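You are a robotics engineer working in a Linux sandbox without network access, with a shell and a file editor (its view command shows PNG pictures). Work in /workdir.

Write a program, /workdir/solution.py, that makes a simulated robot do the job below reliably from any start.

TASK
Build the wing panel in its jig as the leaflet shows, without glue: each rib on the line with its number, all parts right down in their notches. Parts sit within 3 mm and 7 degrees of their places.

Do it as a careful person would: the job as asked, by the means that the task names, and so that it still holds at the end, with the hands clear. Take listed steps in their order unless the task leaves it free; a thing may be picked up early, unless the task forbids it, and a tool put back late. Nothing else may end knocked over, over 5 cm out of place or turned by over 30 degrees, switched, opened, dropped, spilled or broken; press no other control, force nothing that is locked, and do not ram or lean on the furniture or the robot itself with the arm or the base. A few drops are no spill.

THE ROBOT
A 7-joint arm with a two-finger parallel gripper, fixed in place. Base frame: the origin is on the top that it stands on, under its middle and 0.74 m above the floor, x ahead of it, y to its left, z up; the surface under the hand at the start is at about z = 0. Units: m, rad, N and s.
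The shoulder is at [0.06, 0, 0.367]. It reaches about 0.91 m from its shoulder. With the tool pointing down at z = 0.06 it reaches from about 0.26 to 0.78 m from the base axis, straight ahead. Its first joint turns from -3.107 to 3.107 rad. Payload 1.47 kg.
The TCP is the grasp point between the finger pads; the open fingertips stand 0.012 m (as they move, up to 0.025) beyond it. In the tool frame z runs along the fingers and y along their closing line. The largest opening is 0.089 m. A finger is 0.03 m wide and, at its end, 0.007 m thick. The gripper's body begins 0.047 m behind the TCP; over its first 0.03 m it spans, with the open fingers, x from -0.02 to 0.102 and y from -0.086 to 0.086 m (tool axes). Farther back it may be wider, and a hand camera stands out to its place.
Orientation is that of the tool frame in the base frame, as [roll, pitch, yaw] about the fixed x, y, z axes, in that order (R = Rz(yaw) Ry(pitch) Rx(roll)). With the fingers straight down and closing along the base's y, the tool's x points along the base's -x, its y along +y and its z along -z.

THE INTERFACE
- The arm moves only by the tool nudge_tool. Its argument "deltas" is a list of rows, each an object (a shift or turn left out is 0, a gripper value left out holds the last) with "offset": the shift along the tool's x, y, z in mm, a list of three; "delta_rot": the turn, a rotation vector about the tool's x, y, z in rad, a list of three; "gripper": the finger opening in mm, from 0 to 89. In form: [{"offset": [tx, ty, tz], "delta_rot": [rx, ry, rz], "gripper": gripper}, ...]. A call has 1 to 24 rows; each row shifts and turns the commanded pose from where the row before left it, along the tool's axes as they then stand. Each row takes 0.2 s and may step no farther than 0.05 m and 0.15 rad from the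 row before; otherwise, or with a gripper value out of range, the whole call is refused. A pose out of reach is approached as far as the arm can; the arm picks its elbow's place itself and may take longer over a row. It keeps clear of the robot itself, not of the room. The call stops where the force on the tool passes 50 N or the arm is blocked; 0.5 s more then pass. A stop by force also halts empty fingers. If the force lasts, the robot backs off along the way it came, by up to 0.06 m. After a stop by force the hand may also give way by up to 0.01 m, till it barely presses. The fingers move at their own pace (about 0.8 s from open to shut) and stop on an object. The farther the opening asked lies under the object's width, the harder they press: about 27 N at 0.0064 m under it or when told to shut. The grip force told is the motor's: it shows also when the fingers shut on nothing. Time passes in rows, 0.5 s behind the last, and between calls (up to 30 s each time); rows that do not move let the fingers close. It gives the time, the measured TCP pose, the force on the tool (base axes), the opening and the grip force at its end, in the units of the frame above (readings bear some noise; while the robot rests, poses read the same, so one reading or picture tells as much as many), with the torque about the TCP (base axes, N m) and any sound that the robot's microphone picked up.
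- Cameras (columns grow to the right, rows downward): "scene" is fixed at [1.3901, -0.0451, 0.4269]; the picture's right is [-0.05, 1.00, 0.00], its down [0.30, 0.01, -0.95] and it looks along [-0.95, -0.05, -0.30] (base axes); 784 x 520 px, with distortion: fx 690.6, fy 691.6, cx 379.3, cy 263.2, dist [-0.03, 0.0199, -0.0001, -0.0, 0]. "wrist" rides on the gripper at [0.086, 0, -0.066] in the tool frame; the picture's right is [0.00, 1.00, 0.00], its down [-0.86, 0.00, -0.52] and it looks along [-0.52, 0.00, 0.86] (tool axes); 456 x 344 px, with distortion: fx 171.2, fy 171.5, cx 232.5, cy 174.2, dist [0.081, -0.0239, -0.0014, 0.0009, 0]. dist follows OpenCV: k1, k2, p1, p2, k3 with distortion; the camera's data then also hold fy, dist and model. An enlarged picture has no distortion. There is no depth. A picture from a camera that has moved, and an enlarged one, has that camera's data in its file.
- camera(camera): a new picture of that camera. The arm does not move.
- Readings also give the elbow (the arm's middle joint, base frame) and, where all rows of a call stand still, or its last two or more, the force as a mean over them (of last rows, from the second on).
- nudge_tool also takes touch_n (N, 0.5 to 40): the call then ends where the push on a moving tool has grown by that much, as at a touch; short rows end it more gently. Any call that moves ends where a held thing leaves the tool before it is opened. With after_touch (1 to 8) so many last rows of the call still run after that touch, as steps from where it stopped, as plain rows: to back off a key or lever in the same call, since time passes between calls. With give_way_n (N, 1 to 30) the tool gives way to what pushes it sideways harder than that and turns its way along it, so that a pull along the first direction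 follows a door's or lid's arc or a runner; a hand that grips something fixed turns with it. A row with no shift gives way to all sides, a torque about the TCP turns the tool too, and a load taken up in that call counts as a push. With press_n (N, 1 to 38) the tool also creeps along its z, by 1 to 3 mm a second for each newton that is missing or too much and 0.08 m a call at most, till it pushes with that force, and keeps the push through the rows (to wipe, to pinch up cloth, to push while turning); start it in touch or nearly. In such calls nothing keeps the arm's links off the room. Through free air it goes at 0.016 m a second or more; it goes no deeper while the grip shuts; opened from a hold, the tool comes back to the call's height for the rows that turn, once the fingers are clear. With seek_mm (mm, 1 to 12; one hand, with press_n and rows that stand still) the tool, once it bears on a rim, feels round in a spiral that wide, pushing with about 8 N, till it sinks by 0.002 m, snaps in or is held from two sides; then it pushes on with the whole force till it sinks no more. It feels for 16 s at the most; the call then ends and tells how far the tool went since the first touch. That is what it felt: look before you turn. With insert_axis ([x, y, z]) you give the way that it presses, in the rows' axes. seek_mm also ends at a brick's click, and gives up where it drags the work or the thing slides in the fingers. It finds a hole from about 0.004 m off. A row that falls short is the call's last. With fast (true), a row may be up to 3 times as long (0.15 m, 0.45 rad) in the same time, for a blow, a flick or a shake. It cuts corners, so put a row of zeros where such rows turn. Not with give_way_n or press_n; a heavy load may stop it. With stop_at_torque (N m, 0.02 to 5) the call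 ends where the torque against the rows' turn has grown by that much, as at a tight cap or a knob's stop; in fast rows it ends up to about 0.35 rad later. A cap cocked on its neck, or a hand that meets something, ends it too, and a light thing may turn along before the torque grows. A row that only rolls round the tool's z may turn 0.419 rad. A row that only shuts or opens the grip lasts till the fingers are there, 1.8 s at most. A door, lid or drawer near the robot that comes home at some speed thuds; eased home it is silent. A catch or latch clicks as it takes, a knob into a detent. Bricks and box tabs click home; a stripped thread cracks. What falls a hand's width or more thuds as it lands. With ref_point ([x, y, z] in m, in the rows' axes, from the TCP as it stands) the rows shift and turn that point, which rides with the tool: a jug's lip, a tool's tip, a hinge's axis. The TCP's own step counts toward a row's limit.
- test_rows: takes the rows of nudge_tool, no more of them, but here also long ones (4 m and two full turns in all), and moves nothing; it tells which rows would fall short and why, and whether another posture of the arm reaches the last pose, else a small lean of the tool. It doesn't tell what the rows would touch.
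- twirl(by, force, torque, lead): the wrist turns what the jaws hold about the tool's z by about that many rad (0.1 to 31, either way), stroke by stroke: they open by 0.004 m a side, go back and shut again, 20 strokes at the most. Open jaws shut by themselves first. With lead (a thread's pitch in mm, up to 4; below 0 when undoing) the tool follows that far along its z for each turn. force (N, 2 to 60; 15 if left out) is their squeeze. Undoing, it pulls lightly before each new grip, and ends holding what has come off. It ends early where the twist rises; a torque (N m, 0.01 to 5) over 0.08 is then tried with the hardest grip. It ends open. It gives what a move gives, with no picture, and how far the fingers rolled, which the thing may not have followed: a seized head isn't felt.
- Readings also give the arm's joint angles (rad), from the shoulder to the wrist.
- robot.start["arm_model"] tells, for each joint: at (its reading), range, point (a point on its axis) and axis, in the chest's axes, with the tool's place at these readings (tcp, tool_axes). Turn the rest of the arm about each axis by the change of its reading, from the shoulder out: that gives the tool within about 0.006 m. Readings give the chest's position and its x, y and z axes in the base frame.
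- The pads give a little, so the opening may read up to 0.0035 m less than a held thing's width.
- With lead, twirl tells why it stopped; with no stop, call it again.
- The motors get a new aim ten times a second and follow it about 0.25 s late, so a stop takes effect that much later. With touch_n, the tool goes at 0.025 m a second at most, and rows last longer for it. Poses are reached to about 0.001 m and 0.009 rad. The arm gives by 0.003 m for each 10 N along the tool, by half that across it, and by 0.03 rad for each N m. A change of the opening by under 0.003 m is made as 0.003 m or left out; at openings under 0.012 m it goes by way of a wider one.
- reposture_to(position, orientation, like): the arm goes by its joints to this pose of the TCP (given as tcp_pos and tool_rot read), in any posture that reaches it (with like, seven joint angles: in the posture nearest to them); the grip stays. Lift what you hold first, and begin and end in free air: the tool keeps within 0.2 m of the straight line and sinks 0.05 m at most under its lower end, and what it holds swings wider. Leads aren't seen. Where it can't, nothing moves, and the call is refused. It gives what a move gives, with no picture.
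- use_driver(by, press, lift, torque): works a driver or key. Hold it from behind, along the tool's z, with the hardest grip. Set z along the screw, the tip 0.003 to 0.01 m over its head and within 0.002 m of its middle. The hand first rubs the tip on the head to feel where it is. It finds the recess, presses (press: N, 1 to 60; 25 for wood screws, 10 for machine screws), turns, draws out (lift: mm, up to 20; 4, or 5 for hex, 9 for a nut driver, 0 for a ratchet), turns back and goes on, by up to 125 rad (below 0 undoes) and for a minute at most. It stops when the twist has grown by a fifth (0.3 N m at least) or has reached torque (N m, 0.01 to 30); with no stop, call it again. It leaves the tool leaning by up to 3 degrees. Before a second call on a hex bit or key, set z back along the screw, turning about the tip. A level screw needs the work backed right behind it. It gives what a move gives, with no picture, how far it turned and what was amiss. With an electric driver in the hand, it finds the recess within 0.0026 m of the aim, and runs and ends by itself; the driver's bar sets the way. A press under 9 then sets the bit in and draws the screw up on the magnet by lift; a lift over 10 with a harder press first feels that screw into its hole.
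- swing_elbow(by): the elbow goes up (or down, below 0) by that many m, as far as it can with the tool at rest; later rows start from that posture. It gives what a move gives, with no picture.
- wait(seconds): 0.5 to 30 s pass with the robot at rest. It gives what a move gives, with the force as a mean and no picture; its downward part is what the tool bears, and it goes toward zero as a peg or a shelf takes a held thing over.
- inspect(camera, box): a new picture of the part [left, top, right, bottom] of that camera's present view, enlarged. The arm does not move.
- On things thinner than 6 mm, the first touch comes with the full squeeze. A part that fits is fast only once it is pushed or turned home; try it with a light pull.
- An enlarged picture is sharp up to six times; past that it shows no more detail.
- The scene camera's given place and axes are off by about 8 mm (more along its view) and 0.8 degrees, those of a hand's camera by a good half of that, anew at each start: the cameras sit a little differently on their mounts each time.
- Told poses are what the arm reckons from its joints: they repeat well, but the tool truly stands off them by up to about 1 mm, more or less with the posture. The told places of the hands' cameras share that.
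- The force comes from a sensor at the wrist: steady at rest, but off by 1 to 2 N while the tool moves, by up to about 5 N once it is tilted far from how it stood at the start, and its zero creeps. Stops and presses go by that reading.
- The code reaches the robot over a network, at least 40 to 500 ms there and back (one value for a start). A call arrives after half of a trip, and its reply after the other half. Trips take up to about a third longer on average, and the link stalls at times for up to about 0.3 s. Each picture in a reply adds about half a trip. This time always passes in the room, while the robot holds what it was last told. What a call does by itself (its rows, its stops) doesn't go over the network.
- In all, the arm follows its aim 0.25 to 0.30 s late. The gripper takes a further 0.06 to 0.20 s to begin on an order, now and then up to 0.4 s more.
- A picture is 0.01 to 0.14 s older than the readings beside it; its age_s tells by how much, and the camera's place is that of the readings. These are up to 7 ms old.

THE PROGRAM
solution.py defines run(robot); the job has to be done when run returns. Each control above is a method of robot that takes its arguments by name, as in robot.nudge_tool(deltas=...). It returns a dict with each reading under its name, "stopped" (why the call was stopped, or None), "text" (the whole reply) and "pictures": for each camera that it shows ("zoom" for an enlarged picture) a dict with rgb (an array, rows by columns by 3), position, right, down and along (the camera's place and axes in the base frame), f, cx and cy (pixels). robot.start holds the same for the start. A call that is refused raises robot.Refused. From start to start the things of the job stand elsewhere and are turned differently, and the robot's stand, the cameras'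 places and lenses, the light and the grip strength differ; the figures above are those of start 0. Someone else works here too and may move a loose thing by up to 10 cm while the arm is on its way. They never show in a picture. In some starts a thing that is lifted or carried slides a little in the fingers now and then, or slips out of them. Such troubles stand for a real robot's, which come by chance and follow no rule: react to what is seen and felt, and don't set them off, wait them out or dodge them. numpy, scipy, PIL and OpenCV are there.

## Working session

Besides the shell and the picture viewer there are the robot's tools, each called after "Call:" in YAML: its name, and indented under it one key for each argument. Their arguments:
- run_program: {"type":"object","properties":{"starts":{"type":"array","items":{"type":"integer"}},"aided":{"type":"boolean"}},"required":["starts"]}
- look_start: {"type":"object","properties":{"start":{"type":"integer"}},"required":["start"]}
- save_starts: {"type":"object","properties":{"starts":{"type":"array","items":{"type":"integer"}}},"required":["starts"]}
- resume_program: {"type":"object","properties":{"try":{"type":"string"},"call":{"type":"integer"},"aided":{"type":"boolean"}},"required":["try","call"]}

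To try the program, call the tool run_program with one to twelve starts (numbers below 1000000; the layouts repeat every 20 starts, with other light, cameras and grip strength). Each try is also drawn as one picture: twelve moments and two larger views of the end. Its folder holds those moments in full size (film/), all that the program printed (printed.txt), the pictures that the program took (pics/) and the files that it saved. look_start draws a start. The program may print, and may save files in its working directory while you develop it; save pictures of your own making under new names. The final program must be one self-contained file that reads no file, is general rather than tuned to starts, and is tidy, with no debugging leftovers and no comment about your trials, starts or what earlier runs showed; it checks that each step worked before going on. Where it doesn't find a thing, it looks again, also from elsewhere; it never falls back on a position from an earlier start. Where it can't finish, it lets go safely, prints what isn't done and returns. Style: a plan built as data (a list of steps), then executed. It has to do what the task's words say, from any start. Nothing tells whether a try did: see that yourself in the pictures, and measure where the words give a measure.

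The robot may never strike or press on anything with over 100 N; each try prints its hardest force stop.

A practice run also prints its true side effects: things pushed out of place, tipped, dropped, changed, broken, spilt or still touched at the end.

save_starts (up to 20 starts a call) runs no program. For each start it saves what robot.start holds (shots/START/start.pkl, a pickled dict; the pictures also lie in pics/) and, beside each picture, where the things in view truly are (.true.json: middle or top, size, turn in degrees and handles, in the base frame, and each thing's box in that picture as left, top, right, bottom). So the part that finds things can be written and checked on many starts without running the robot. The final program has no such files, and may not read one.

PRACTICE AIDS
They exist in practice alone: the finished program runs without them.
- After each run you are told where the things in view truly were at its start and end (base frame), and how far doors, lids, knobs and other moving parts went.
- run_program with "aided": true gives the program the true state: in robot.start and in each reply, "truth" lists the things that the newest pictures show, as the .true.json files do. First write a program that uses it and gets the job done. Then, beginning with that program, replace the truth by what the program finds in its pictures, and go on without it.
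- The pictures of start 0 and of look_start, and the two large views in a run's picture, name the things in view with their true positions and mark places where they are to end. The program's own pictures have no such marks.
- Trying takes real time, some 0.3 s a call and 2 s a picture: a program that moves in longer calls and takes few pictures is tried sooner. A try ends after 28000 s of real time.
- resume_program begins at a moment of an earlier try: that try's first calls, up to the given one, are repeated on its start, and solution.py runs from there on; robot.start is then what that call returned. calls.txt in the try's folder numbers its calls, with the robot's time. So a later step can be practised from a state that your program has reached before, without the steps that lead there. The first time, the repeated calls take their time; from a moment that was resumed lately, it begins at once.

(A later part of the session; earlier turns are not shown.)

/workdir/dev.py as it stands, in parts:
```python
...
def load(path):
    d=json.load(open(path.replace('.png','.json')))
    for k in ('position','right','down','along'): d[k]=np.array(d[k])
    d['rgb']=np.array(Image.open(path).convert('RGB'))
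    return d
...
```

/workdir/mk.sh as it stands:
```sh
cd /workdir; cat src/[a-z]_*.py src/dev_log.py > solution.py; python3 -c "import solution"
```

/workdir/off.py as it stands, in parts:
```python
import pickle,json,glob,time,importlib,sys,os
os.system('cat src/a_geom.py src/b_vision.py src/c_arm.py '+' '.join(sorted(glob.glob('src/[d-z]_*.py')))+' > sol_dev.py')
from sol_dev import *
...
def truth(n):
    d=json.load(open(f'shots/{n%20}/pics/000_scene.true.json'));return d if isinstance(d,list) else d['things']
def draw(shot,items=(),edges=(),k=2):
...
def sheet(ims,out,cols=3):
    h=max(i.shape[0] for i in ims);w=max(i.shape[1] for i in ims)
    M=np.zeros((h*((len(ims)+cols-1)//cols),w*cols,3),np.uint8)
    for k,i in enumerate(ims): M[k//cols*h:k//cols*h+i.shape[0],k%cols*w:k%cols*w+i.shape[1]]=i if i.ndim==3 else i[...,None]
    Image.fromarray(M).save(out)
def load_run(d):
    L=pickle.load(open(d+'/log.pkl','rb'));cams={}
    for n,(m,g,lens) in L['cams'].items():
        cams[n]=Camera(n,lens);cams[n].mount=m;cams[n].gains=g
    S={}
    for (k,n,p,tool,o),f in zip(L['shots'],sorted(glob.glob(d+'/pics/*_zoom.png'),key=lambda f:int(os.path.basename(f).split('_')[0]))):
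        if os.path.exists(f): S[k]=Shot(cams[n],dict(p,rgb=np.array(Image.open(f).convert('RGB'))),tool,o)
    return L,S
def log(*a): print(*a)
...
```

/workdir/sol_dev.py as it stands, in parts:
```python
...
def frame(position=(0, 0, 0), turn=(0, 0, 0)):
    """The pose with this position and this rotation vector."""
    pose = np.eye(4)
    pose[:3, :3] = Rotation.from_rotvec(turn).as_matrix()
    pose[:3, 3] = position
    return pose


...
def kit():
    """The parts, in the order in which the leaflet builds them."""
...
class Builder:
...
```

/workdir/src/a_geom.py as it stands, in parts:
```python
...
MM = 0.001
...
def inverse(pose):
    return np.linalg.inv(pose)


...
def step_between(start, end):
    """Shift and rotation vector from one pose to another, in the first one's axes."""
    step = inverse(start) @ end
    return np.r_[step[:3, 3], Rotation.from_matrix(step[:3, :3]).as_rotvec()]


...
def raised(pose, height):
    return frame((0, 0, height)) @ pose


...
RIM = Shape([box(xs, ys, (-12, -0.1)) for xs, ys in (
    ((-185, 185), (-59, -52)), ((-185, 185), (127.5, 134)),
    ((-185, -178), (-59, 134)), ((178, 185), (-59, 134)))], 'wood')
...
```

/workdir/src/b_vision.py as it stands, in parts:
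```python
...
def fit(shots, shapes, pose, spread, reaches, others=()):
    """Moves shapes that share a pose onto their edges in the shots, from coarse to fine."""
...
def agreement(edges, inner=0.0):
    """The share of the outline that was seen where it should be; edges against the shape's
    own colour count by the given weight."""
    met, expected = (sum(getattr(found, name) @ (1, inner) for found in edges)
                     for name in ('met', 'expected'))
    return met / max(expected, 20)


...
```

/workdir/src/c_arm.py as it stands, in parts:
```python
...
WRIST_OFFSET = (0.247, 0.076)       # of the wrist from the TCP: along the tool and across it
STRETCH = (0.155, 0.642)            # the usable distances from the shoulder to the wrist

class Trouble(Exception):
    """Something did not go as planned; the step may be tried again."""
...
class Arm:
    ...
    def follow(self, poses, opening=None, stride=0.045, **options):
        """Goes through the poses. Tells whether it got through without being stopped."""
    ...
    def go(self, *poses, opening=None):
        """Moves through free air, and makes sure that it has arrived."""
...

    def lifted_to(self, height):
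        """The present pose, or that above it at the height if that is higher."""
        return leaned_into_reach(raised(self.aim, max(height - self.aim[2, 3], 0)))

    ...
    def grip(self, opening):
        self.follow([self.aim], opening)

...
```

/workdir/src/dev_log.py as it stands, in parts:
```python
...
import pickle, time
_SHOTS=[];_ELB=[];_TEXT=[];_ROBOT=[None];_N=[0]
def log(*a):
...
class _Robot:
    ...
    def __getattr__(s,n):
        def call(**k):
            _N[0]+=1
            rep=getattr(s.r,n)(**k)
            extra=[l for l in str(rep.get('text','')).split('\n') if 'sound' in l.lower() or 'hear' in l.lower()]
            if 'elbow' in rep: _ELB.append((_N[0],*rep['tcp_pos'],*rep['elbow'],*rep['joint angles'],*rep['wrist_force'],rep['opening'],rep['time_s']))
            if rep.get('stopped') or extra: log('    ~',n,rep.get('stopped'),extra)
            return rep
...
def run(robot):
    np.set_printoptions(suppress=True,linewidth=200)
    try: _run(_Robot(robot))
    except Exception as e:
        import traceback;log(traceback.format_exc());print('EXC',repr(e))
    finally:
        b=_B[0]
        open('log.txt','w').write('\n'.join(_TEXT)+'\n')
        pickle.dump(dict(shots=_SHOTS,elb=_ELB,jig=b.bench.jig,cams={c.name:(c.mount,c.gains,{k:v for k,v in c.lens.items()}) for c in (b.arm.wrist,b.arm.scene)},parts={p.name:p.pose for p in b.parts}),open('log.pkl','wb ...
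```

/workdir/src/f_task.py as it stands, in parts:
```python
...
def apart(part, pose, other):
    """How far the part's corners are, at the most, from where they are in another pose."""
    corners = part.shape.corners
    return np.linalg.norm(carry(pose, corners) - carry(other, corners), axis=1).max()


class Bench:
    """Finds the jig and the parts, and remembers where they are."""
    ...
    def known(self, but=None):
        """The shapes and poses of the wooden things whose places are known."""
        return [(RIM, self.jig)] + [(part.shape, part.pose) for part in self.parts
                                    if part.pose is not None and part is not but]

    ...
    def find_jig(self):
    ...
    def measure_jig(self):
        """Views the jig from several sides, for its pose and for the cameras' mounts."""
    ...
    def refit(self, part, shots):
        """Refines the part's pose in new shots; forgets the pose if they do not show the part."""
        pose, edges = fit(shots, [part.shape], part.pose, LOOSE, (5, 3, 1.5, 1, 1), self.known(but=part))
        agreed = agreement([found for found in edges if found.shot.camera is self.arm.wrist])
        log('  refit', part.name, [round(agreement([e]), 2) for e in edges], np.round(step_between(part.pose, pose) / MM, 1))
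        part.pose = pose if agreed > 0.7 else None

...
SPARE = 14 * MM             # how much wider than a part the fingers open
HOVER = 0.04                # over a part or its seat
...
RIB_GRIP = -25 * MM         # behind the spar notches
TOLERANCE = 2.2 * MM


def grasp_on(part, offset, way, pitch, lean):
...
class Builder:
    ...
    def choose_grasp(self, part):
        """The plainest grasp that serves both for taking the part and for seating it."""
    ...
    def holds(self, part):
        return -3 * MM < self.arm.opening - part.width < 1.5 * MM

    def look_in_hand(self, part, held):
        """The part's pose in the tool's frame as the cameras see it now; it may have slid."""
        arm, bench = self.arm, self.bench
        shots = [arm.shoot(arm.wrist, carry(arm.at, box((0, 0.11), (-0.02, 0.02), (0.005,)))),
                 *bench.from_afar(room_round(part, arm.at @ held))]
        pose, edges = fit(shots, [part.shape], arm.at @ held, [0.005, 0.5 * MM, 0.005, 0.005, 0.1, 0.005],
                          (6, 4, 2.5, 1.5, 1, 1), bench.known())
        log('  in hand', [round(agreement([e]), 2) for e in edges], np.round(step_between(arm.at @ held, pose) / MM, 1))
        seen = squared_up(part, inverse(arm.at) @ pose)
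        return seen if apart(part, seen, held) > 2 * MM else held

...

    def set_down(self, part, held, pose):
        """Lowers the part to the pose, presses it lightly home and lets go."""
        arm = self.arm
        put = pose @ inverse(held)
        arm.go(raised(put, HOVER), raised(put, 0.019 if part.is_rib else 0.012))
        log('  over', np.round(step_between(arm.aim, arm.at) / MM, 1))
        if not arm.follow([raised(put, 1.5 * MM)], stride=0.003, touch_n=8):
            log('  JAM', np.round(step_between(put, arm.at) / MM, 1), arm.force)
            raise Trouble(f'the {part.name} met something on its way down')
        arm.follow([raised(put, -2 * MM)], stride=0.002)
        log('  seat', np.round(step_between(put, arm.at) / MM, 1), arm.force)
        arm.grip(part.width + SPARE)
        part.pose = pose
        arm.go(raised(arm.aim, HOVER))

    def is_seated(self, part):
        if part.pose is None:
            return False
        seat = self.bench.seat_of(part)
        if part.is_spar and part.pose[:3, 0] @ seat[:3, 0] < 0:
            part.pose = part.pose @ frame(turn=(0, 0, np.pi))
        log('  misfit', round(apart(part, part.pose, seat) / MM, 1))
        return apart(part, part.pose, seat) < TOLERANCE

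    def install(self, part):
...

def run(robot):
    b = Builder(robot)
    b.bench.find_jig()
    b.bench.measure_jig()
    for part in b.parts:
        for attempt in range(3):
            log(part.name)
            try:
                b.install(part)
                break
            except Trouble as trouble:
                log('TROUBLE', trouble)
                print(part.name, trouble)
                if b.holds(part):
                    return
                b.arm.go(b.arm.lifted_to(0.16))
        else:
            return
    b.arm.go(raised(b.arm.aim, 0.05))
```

```bash
cd /workdir && python3 -c "
from off import *
for n in (0,4,14):
    print(n,[ (t['name'],t.get('centre',t.get('top')),t.get('yaw')) for t in truth(n) if 'rib'!=t['name'][-3:]])
"; ls shots/0 shots/0/pics; cat start0/pics/000_scene.json | head -c 600
```

```text
0 [('leading edge', [0.612, -0.005, 0.019], 135.0), ('trailing edge', [0.536, -0.081, 0.018], 135.0), ('spruce spar', [0.587, -0.031, 0.016], 135.0), ('spruce spar', [0.561, -0.056, 0.016], 135.0), ('leaflet', [0.272, -0.337, 0.133], 138.0)]
4 [('leading edge', [0.638, -0.041, 0.016], -54.0), ('trailing edge', [0.527, -0.086, 0.018], 132.0), ('spruce spar', [0.58, -0.037, 0.016], 132.0), ('spruce spar', [0.553, -0.062, 0.016], 132.0), ('rib holder', [0.312, 0.088, 0.007], 145.0), ('stick rest', [0.567, -0.05, 0.006], 132.0)]
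14 [('leading edge', [0.492, -0.024, 0.019], 135.0), ('trailing edge', [0.415, -0.1, 0.018], 135.0), ('spruce spar', [0.466, -0.049, 0.016], 135.0), ('spruce spar', [0.44, -0.074, 0.016], 135.0), ('leaflet', [0.136, -0.392, 0.133], 121.0), ('glue bottle', [0.297, -0.65, 0.088], 155.0)]
shots/0:
pics
start.pkl

shots/0/pics:
000_scene.json
000_scene.png
000_scene.true.json
000_wrist.json
000_wrist.png
000_wrist.true.json
{"position": [1.3901, -0.0451, 0.4269], "right": [-0.0498, 0.9988, 0.0], "down": [0.3019, 0.015, -0.9532], "along": [-0.9521, -0.0475, -0.3022], "f": 690.6, "cx": 379.3, "cy": 263.2, "fy": 691.6, "dist": [-0.03, 0.0199, -0.0001, -0.0, 0], "model": "radial", "age_s": 0.028}
```

```bash
cd /workdir && cat > t6.py <<'E'
from off import *
for n in range(20):
    T={}
    for f in ('scene','wrist'):
        d=json.load(open(f'shots/{n}/pics/000_{f}.true.json'));d=d if isinstance(d,list) else d['things']
        for t in d: T[(t['name'],tuple(t.get('centre',t.get('top'))))]=t
    print(n,[ (k[0][:6],k[1][:2],t.get('yaw')) for k,t in T.items() if k[0] not in ('wing rib','spruce spar','trailing edge','leading edge','leaflet')], sum(k[0]=='wing rib' for k in T))
E
python3 t6.py | cut -c1-330; grep -l . *.py | xargs grep -l choose_grasp
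```

```text
0 [] 8
1 [('stick ', (0.548, -0.012), 135.0), ('rib ho', (0.222, 0.046), 105.0)] 8
2 [('maskin', (-0.078, -0.233), -45.0)] 8
3 [('rib ho', (0.345, 0.078), 139.0), ('stick ', (0.613, -0.095), 138.0)] 8
4 [('rib ho', (0.312, 0.088), 145.0), ('stick ', (0.567, -0.05), 132.0)] 8
5 [('stick ', (0.537, -0.01), 133.0), ('rib ho', (0.642, -0.323), 135.0)] 8
6 [('stick ', (0.515, -0.072), 133.0), ('rib ho', (0.226, 0.025), 133.0)] 8
7 [('rib ho', (0.267, 0.057), 106.0), ('stick ', (0.607, -0.076), 136.0)] 8
8 [('stick ', (0.593, -0.079), 135.0), ('rib ho', (0.244, -0.003), 131.0)] 8
9 [('stick ', (0.494, -0.055), 132.0), ('rib ho', (0.542, -0.354), 134.0), ('rib ho', (0.277, 0.12), 113.0)] 8
10 [('stick ', (0.588, -0.077), 137.0), ('rib ho', (0.28, 0.065), 132.0)] 8
11 [('stick ', (0.596, -0.068), 132.0), ('rib ho', (0.282, 0.027), 127.0)] 8
12 [('stick ', (0.475, -0.019), 139.0), ('rib ho', (0.236, 0.102), 110.0), ('rib ho', (0.57, -0.334), 133.0)] 8
13 [('glue b', (0.439, -0.65), 155.0), ('rib ho', (0.683, -0.364), 135.0)] 8
14 [('glue b', (0.297, -0.65), 155.0)] 8
15 [('stick ', (0.63, -0.099), 136.0), ('rib ho', (0.256, 0.015), 102.0)] 8
16 [('stick ', (0.52, -0.071), 131.0), ('rib ho', (0.62, -0.348), 141.0), ('maskin', (-0.078, -0.233), -45.0)] 8
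17 [('rib ho', (0.236, 0.039), 136.0)] 8
18 [('stick ', (0.593, -0.064), 138.0), ('rib ho', (0.232, -0.011), 115.0), ('rib ho', (0.678, -0.367), 132.0)] 8
19 [('stick ', (0.576, -0.048), 137.0), ('rib ho', (0.331, 0.128), 125.0)] 8
sol_dev.py
solution.py
```

```bash
cd /workdir && cat > t6.py <<'E'
from off import *
import sol_dev
np.set_printoptions(suppress=True,linewidth=200)
def layout(n):
    T=truth(n);P=kit()
    sp=[t for t in T if 'spar' in t['name']]
    c=np.mean([t['centre'] for t in sp],0)
    jig=frame((c[0]-0.16*.707,c[1]-0.16*.707,0.012),(0,0,np.radians(135)))
    for t in T:
        nm=t['name']
        if nm=='wing rib':
            k=int(round((0.155-t['size'][1])/0.00586));p=P[3+k];yaw=t['yaw']-90
        elif nm=='spruce spar': p=P[1] if P[1].pose is None else P[11];yaw=t['yaw']
        elif nm=='leading edge': p=P[0];yaw=t['yaw']
        elif nm=='trailing edge': p=P[2];yaw=t['yaw']
        else: continue
        p.pose=frame(t['centre'],(0,0,np.radians(yaw)))@frame(-p.middle)
    return jig,P
if __name__=='__main__':
  sol_dev.STRETCH=(float(sys.argv[1]),0.642)
  for n in range(20):
    jig,P=layout(n)
    b=Builder.__new__(Builder);b.parts=P;b.bench=Bench(None,P);b.bench.jig=jig
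    out=[]
    for p in P:
        got=[]
        sol_dev.log=lambda *a: got.append(a[1])
        if p.pose is None: out.append(p.name+'?');continue
        try:
            b.choose_grasp(p)
            if not got: out.append(p.name+' TAKEONLY')
            elif abs(got[0][[0,2,3]]).sum()>0: out.append(f'{p.name}{got[0][[0,2,3]]}')
        except Trouble as e: out.append(p.name+' NONE')
        p.pose=jig@p.seat
    print(n,np.round(jig[:2,3],2),' '.join(out))
E
python3 t6.py 0.19
```

```text
0 [ 0.46 -0.16] rib 1[ 0.   -0.15  0.  ] rib 2[ 0.   -0.15  0.  ] rib 4[ 0.   -0.3   0.06] rib 5[ 0.  -0.3  0. ] rib 7[ 0.   -0.15  0.  ] rib 8[ 0.   -0.15  0.  ]
1 [ 0.43 -0.13] rib 1[ 0.   -0.15  0.  ] rib 2[ 0.   -0.45  0.  ] rib 3[0.  0.3 0. ] rib 5[ 0.   -0.45  0.  ] rib 7[ 0.   -0.45  0.  ] rib 8[ 0.   -0.45  0.  ]
2 [ 0.39 -0.16] rib 1[ 0.   -0.15  0.  ] rib 2[ 0.   -0.45  0.  ] rib 3[0.   0.15 0.  ] rib 5[ 0.   -0.45  0.  ] rib 7[ 0.   -0.45 -0.06] rib 8[ 0.   -0.45  0.  ]
3 [ 0.5  -0.21] rib 1[ 0.    0.15 -0.04] rib 2[ 0.   -0.15  0.  ] rib 3[ 0.   0.  -0.2] rib 4[0.   0.3  0.06] rib 7[ 0.   -0.15  0.  ] rib 8[ 0.   -0.15  0.  ]
4 [ 0.45 -0.16] rib 1[0.  0.3 0. ] rib 2[ 0.   -0.15  0.  ] rib 3[ 0.    0.3  -0.14] rib 5[ 0.   -0.15  0.  ] rib 7[ 0.   -0.15  0.  ] rib 8[ 0.   -0.15  0.  ]
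5 [ 0.42 -0.12] rib 1[ 0.   -0.15  0.  ] rib 2[ 0.   -0.15  0.  ] rib 3[0.   0.15 0.  ] rib 7[ 0.   -0.15  0.  ] rib 8[ 0.   -0.15  0.  ]
6 [ 0.4  -0.18] rib 1[ 0.   -0.15  0.  ] rib 2[ 0.   -0.45  0.  ] rib 5[ 0.008 -0.45   0.   ] rib 7[ 0.   -0.45  0.  ] rib 8[ 0.   -0.45  0.  ]
7 [ 0.49 -0.19] rib 1[ 0.    0.45 -0.04] rib 2[ 0.  -0.3  0. ] rib 3[ 0.   0.3 -0.2] rib 5[ 0.  -0.3  0. ] rib 7[ 0.  -0.3  0. ] rib 8[ 0.  -0.3  0. ]
8 [ 0.48 -0.19] rib 1[ 0.    0.3  -0.04] rib 2[ 0.   -0.45  0.  ] rib 3[ 0.    0.15 -0.2 ] rib 5[ 0.   -0.45  0.02] rib 7[ 0.  -0.3  0. ] rib 8[ 0.   -0.45  0.  ]
9 [ 0.38 -0.17] rib 1[ 0.   -0.15  0.  ] rib 2[ 0.   -0.15  0.  ] rib 4[0.   0.45 0.04] rib 5[ 0.   -0.15  0.  ] rib 7[ 0.   -0.15  0.  ] rib 8[ 0.   -0.45  0.  ]
10 [ 0.47 -0.19] rib 1[ 0.    0.45 -0.04] rib 2[ 0.   -0.15  0.  ] rib 3[ 0.   0.3 -0.2] rib 5[ 0.  -0.3  0. ] rib 7[ 0.   -0.15  0.  ] rib 8[ 0.  -0.3  0. ]
11 [ 0.48 -0.18] rib 1[ 0.    0.45 -0.04] rib 2[ 0.  -0.3  0. ] rib 3[ 0.   0.3 -0.2] rib 5[ 0.  -0.3  0. ] rib 7[ 0.   -0.15  0.  ] rib 8[ 0.  -0.3  0. ]
12 [ 0.36 -0.13] rib 1[ 0.   -0.15  0.  ] rib 2[ 0.  -0.3  0. ] rib 5[ 0.  -0.3  0. ] rib 7[ 0.  -0.3  0. ] rib 8[ 0.   -0.45  0.  ]
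13 [ 0.4 -0.1] leading edge[-0.024  0.     0.   ] rib 1[ 0.    0.45 -0.04] rib 2[-0.004 -0.3    0.06 ] rib 3[ 0.   0.3 -0.2] rib 5[ 0.  -0.3  0. ] rib 7[ 0.  -0.3  0. ] rib 8[-0.004 -0.45  -0.04 ]
14 [ 0.34 -0.17] rib 1[ 0.   -0.15  0.  ] rib 2[ 0.  -0.3  0. ] rib 5[ 0.  -0.3  0. ] rib 7[ 0.   -0.45  0.  ] rib 8[ 0.032 -0.45   0.   ]
15 [ 0.52 -0.21] rib 1[-0.028  0.15  -0.06 ] rib 2[ 0.  -0.3  0. ] rib 3[ 0.    0.   -0.18] rib 4[0.004 0.3   0.18 ] rib 5[ 0.  -0.3  0. ] rib 7[ 0.  -0.3  0. ] rib 8[ 0.  -0.3  0. ]
16 [ 0.41 -0.18] rib 1[ 0.   -0.15  0.  ] rib 2[ 0.   -0.15  0.  ] rib 5[ 0.  -0.3  0. ] rib 7[ 0.   -0.15  0.  ] rib 8[ 0.   -0.15  0.  ]
17 [ 0.47 -0.16] rib 1[ 0.    0.45 -0.04] rib 2[ 0.   -0.45  0.  ] rib 3[ 0.   0.3 -0.2] rib 5[ 0.   -0.45  0.  ] rib 7[ 0.  -0.3  0. ] rib 8[ 0.   -0.45  0.  ]
18 [ 0.48 -0.18] rib 1[0.   0.45 0.  ] rib 2[ 0.   -0.45  0.  ] rib 3[ 0.    0.45 -0.16] rib 5[ 0.   -0.45  0.  ] rib 7[ 0.   -0.45  0.  ] rib 8[ 0.   -0.45  0.  ]
19 [ 0.46 -0.16] rib 1[ 0.   -0.15  0.  ] rib 2[ 0.   -0.15  0.  ] rib 3[0.  0.3 0. ] rib 4[0.   0.45 0.04] rib 7[ 0.   -0.15  0.  ] rib 8[ 0.   -0.15  0.  ]
```

```bash
cd /workdir && python3 - <<'E'
import re
s=open('src/c_arm.py').read()
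s=s.replace("STRETCH = (0.155, 0.642) ","STRETCH = (0.185, 0.642) ")
s=s.replace('''    def lifted_to(self, height):''','''    def make_good(self):
        """Takes up what the arm has fallen short by, so that it ends nearer its next aims."""
        self.aim = self.at

    def lifted_to(self, height):''')
open('src/c_arm.py','w').write(s)
s=open('src/f_task.py').read()
old=s[s.index("    def set_down(self"):s.index("    def is_seated(self")]
new='''    def lower(self, part, put):
        """Lowers the held part and presses it lightly home, yielding to the notches that guide
        it. Tells by how much it has stayed too high."""
        arm = self.arm
        arm.go(raised(put, HOVER), raised(put, 0.02 if part.is_rib else 0.013))
        log('  over', np.round(step_between(arm.aim, arm.at) / MM, 1))
        idle, arm.aim = arm.force, arm.at
        arm.follow([raised(put, 0.017 if part.is_rib else 0.010), raised(put, MM)], stride=0.003, touch_n=8)
        for _ in range(12):
            push, gap = arm.force - idle, arm.at[2, 3] - put[2, 3]
            log('  ease', np.round((arm.at - put)[:3, 3] / MM, 1), np.round(push, 1))
            if push[2] > (3 if gap < MM else FIRM):
                break
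            arm.follow([frame((*(push[:2] * GIVE), -2 * MM)) @ arm.aim], stride=0.002)
        return gap

    def set_down(self, part, held, pose):
        """Sets the held part down at the pose and lets go."""
        arm = self.arm
        for _ in range(3):
            if self.lower(part, pose @ inverse(held)) < 3 * MM:
                break
            log('  JAM')
            arm.go(raised(arm.aim, HOVER))
            held = self.look_in_hand(part, held, 0)
        else:
            raise Trouble(f'the {part.name} met something on its way down')
        arm.grip(part.width + SPARE)
        part.pose = pose
        arm.go(raised(arm.aim, HOVER))

'''
s=s.replace(old,new)
s=s.replace("def look_in_hand(self, part, held):","def look_in_hand(self, part, held, doubt=2 * MM):").replace("apart(part, seen, held) > 2 * MM else","apart(part, seen, held) > doubt else")
s=s.replace("TOLERANCE = 2.2 * MM","TOLERANCE = 2.2 * MM\nGIVE = 0.15 * MM            # of the arm, sideways, for each newton\nFIRM = 13                   # N")
s=s.replace("[round(agreement([e]), 2) for e in edges]","np.round([agreement([e]) for e in edges], 2)")
open('src/f_task.py','w').write(s)
s=open('src/c_arm.py').read()
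s=s.replace('''    def make_good(self):
        """Takes up what the arm has fallen short by, so that it ends nearer its next aims."""
        self.aim = self.at

''','')
open('src/c_arm.py','w').write(s)
E
sh mk.sh; python3 - <<'E'
import os;os.chdir('/workdir')
import sys;sys.path.insert(0,'.')
from off import *
L,S=load_run('runs/012_start4')
sheet([draw(S[k],k=1) for k in (192,193,214,215,267,268)],'tmp/a.png',2)
E
```

```text
(no output)
```

View /workdir/tmp/a.png

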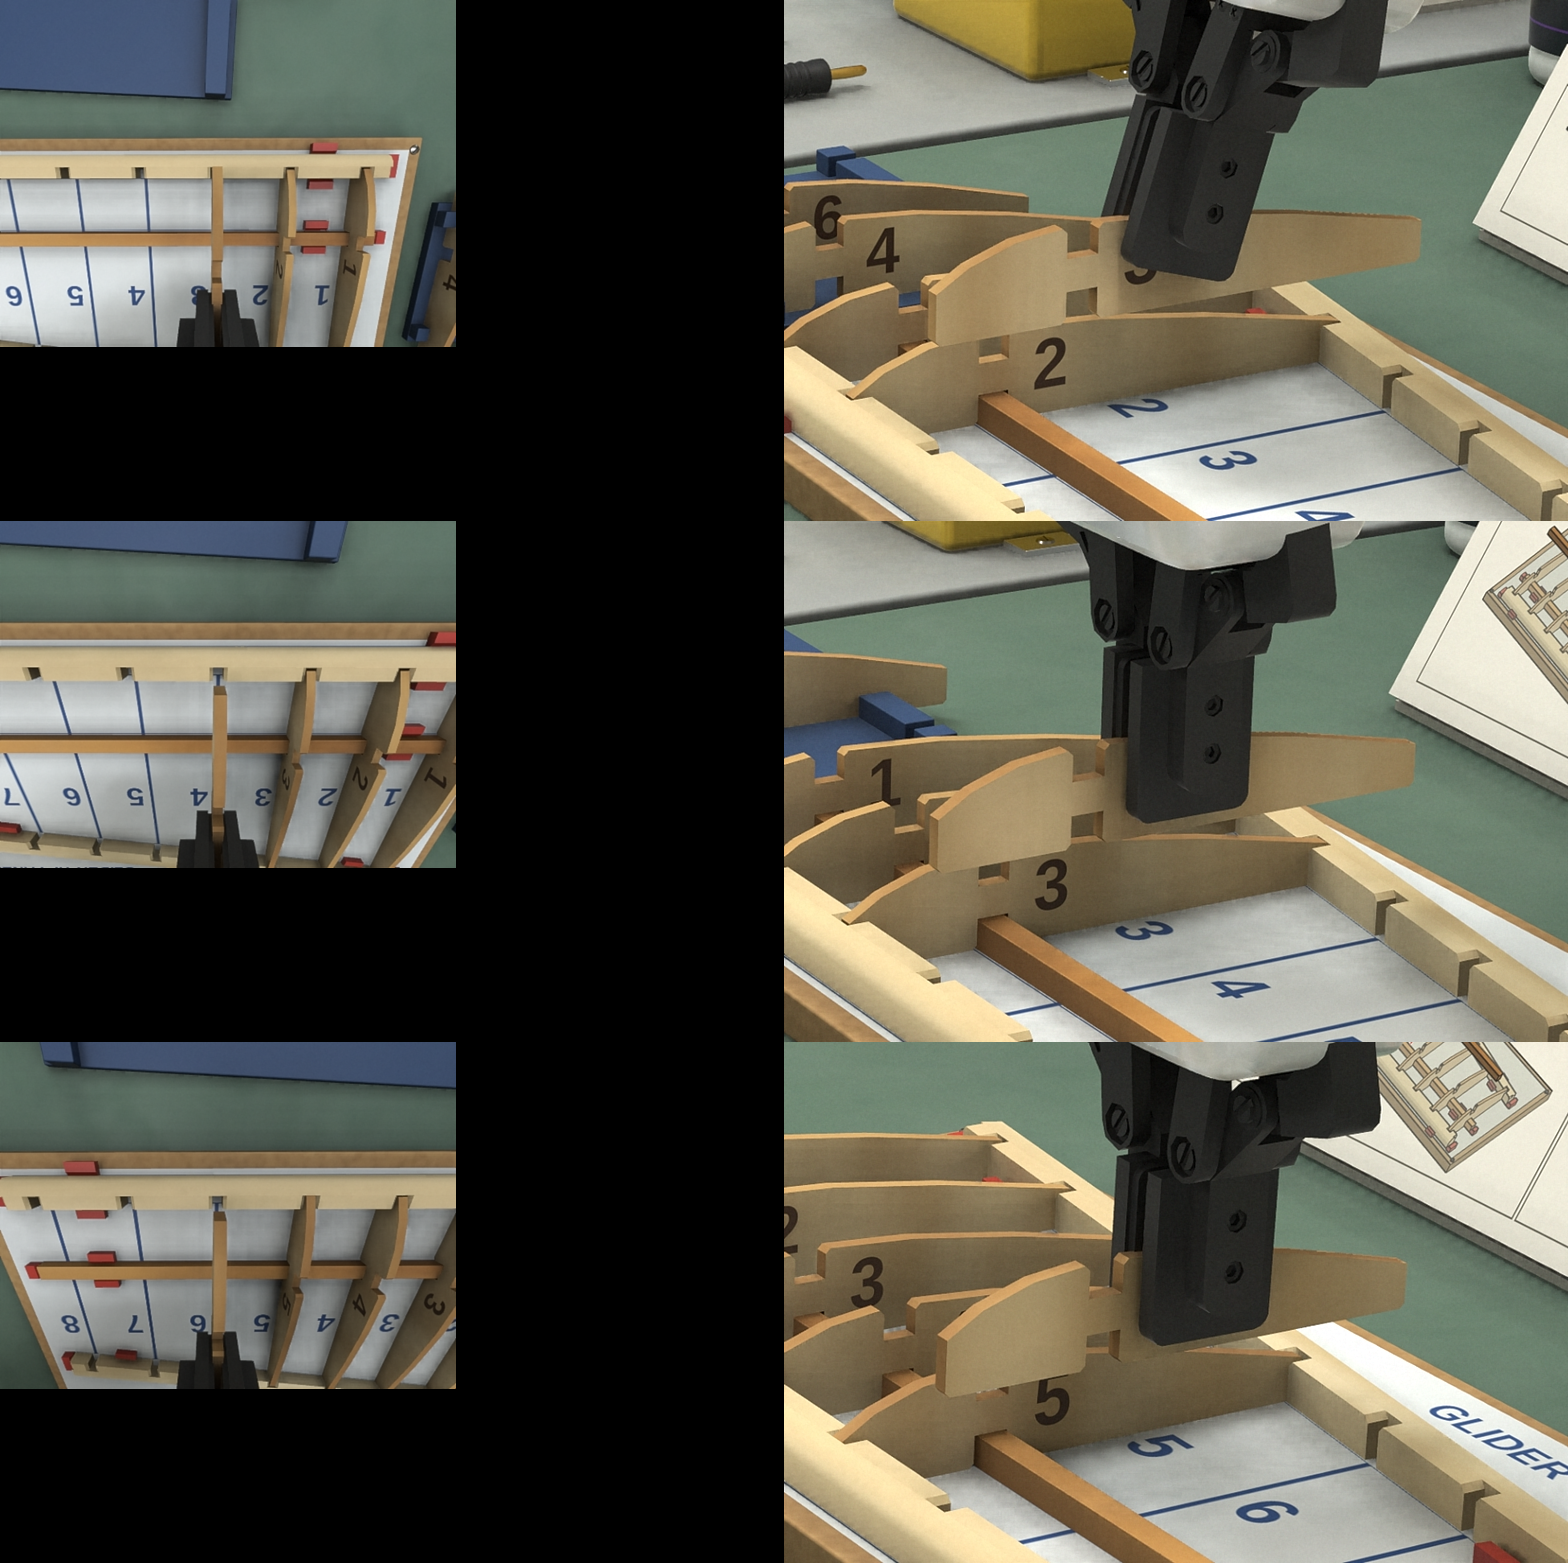

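```bash
cd /workdir && cat > t7.py <<'E'
from off import *
np.set_printoptions(suppress=True,linewidth=200)
L,S=load_run('runs/012_start4');jig=L['jig'];P=kit()
ims=[]
for i,k in ((5,193),(6,215),(8,268)):
    p=P[i];known=[(RIM,jig)]+[(q.shape,jig@q.seat) for q in P[:i]]
    pose0=raised(jig@p.seat,HOVER)
    pose,E=fit([S[k-1],S[k]],[p.shape],pose0,[0.005, 0.5 * MM, 0.005, 0.005, 0.1, 0.005],(6,4,2.5,1.5,1,1),known)
    print(np.round(step_between(pose0,pose)*1e3,1),[agreement([e]) for e in E],[(e.expected,e.met) for e in E])
    ims.append(draw(S[k],[(p.shape,pose)],[(e,pose) for e in E],k=2)[300:800,200:1400])
sheet(ims,'tmp/a.png',1)
E
python3 t7.py
```

```text
[ -0.7   0.4   2.3   0.2 -20.2  -1. ] [np.float64(0.88), np.float64(0.18840579710144928)] [(array([50, 19]), array([44, 17])), (array([ 69, 116]), array([13, 53]))]
[ -0.2   0.9   3.2  -0.8 -23.4  -0.8] [np.float64(0.9375), np.float64(0.21212121212121213)] [(array([48, 18]), array([45, 10])), (array([ 66, 116]), array([14, 50]))]
[ 0.8  0.4  0.  -0.2 -6.7 -1.1] [np.float64(0.9791666666666666), np.float64(0.4523809523809524)] [(array([48, 18]), array([47, 17])), (array([ 42, 131]), array([19, 99]))]
```

View /workdir/tmp/a.png

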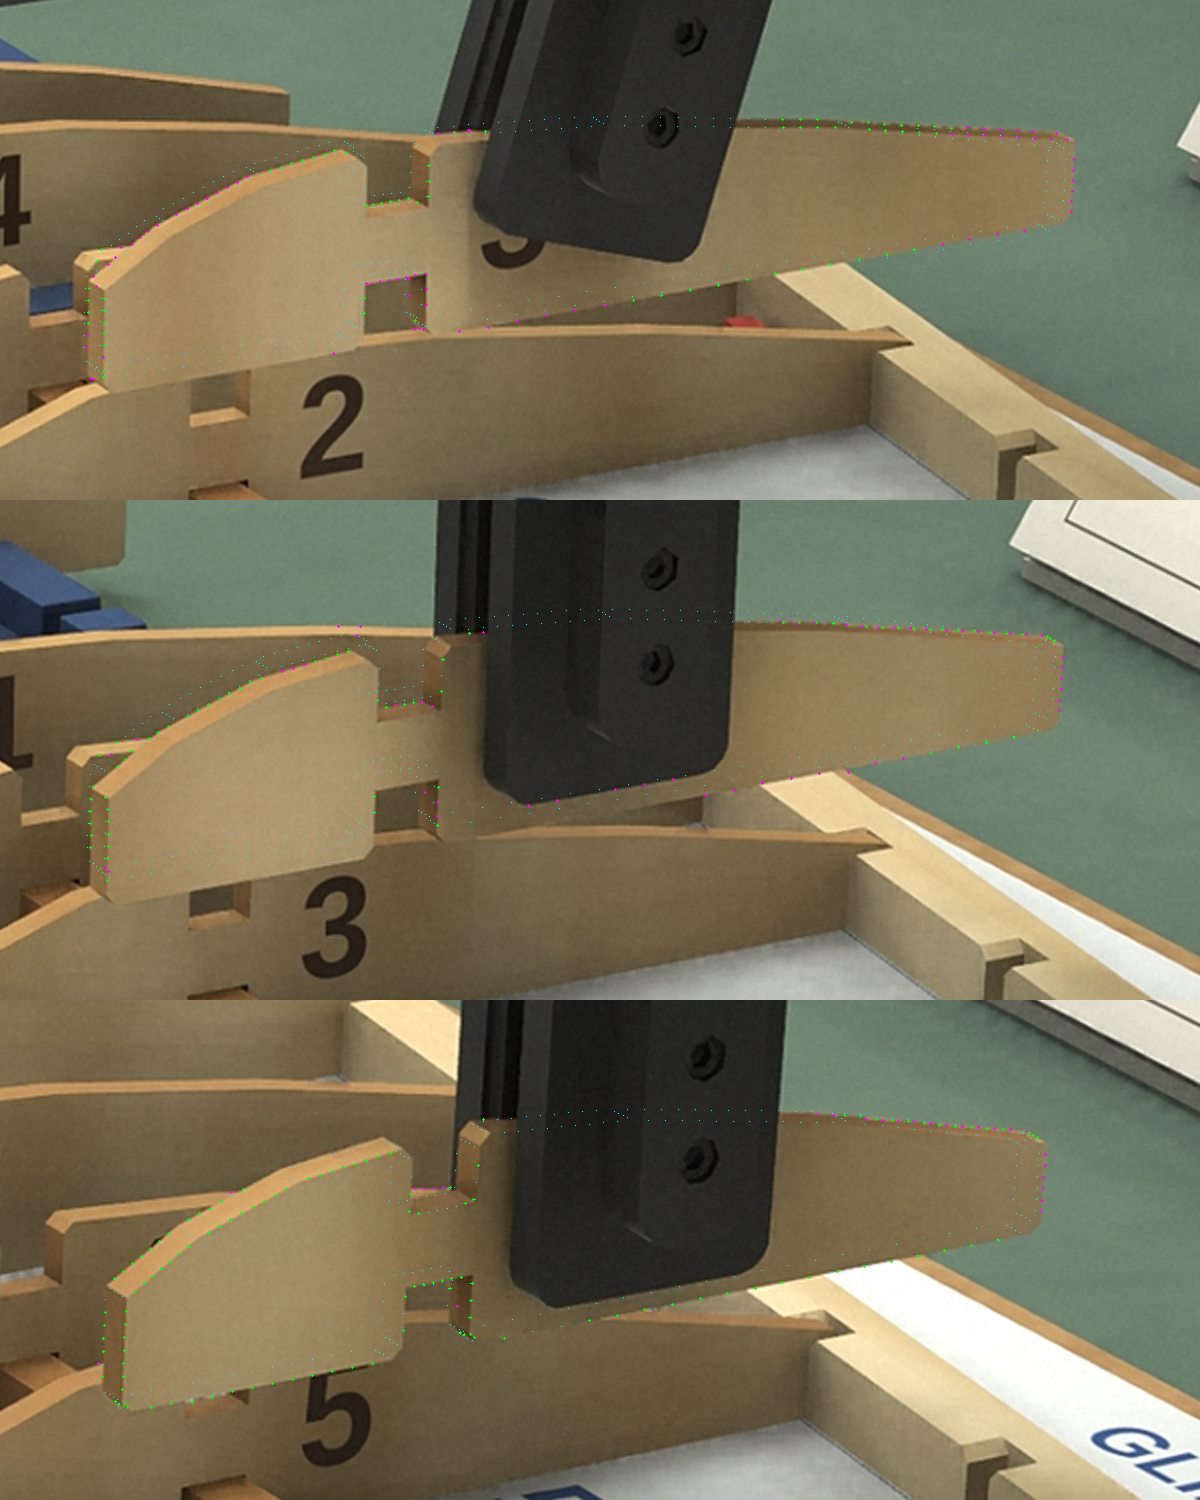

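```bash
cd /workdir && python3 - <<'E'
s=open('src/f_task.py').read()
old=s[s.index("        pose, edges = fit(shots, [part.shape], arm.at @ held"):s.index("        log('  in hand'")]
new='''        fits = [fit(shots, [part.shape], arm.at @ held, IN_HAND, reaches, bench.known())
                for reaches in ((1.5, 1, 1), (3, 1.5, 1, 1), (8, 6, 4, 2.5, 1.5, 1, 1))]
        pose, edges = max(fits, key=lambda fitted: agreement(fitted[1], inner=1))
'''
s=s.replace(old,new)
s=s.replace("GIVE = 0.15","IN_HAND = [0.005, 0.5 * MM, 0.005, 0.005, 0.1, 0.005]      # how a held part may have slid\nGIVE = 0.15")
s=s.replace("log('  in hand', ","log('  in hand', np.round([agreement(f[1], inner=1) for f in fits], 2), ")
s=s[:s.index("def run(robot):")]+'''def run(robot):
    b = Builder(robot)
    b.bench.find_jig()
    b.bench.measure_jig()
    for part in b.parts:
        for attempt in range(3):
            log(part.name)
            try:
                b.install(part)
                break
            except Trouble as trouble:
                log('TROUBLE', trouble)
                print(part.name, trouble)
                if b.holds(part):
                    return
                b.arm.go(b.arm.lifted_to(0.16))
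        else:
            return
    b.arm.go(raised(b.arm.aim, 0.05))
'''
open('src/f_task.py','w').write(s)
s=open('src/dev_log.py').read()
s=s.replace("_SHOTS=[];","_SHOTS=[];_TRUTH={};")
s=s.replace("            extra=[l","            if rep.get('truth'): _TRUTH[_N[0]]=rep['truth']\n            extra=[l")
s=s.replace("dict(shots=_SHOTS,","dict(truth=_TRUTH,shots=_SHOTS,")
open('src/dev_log.py','w').write(s)
E
sh mk.sh
```

```text
(no output)
```

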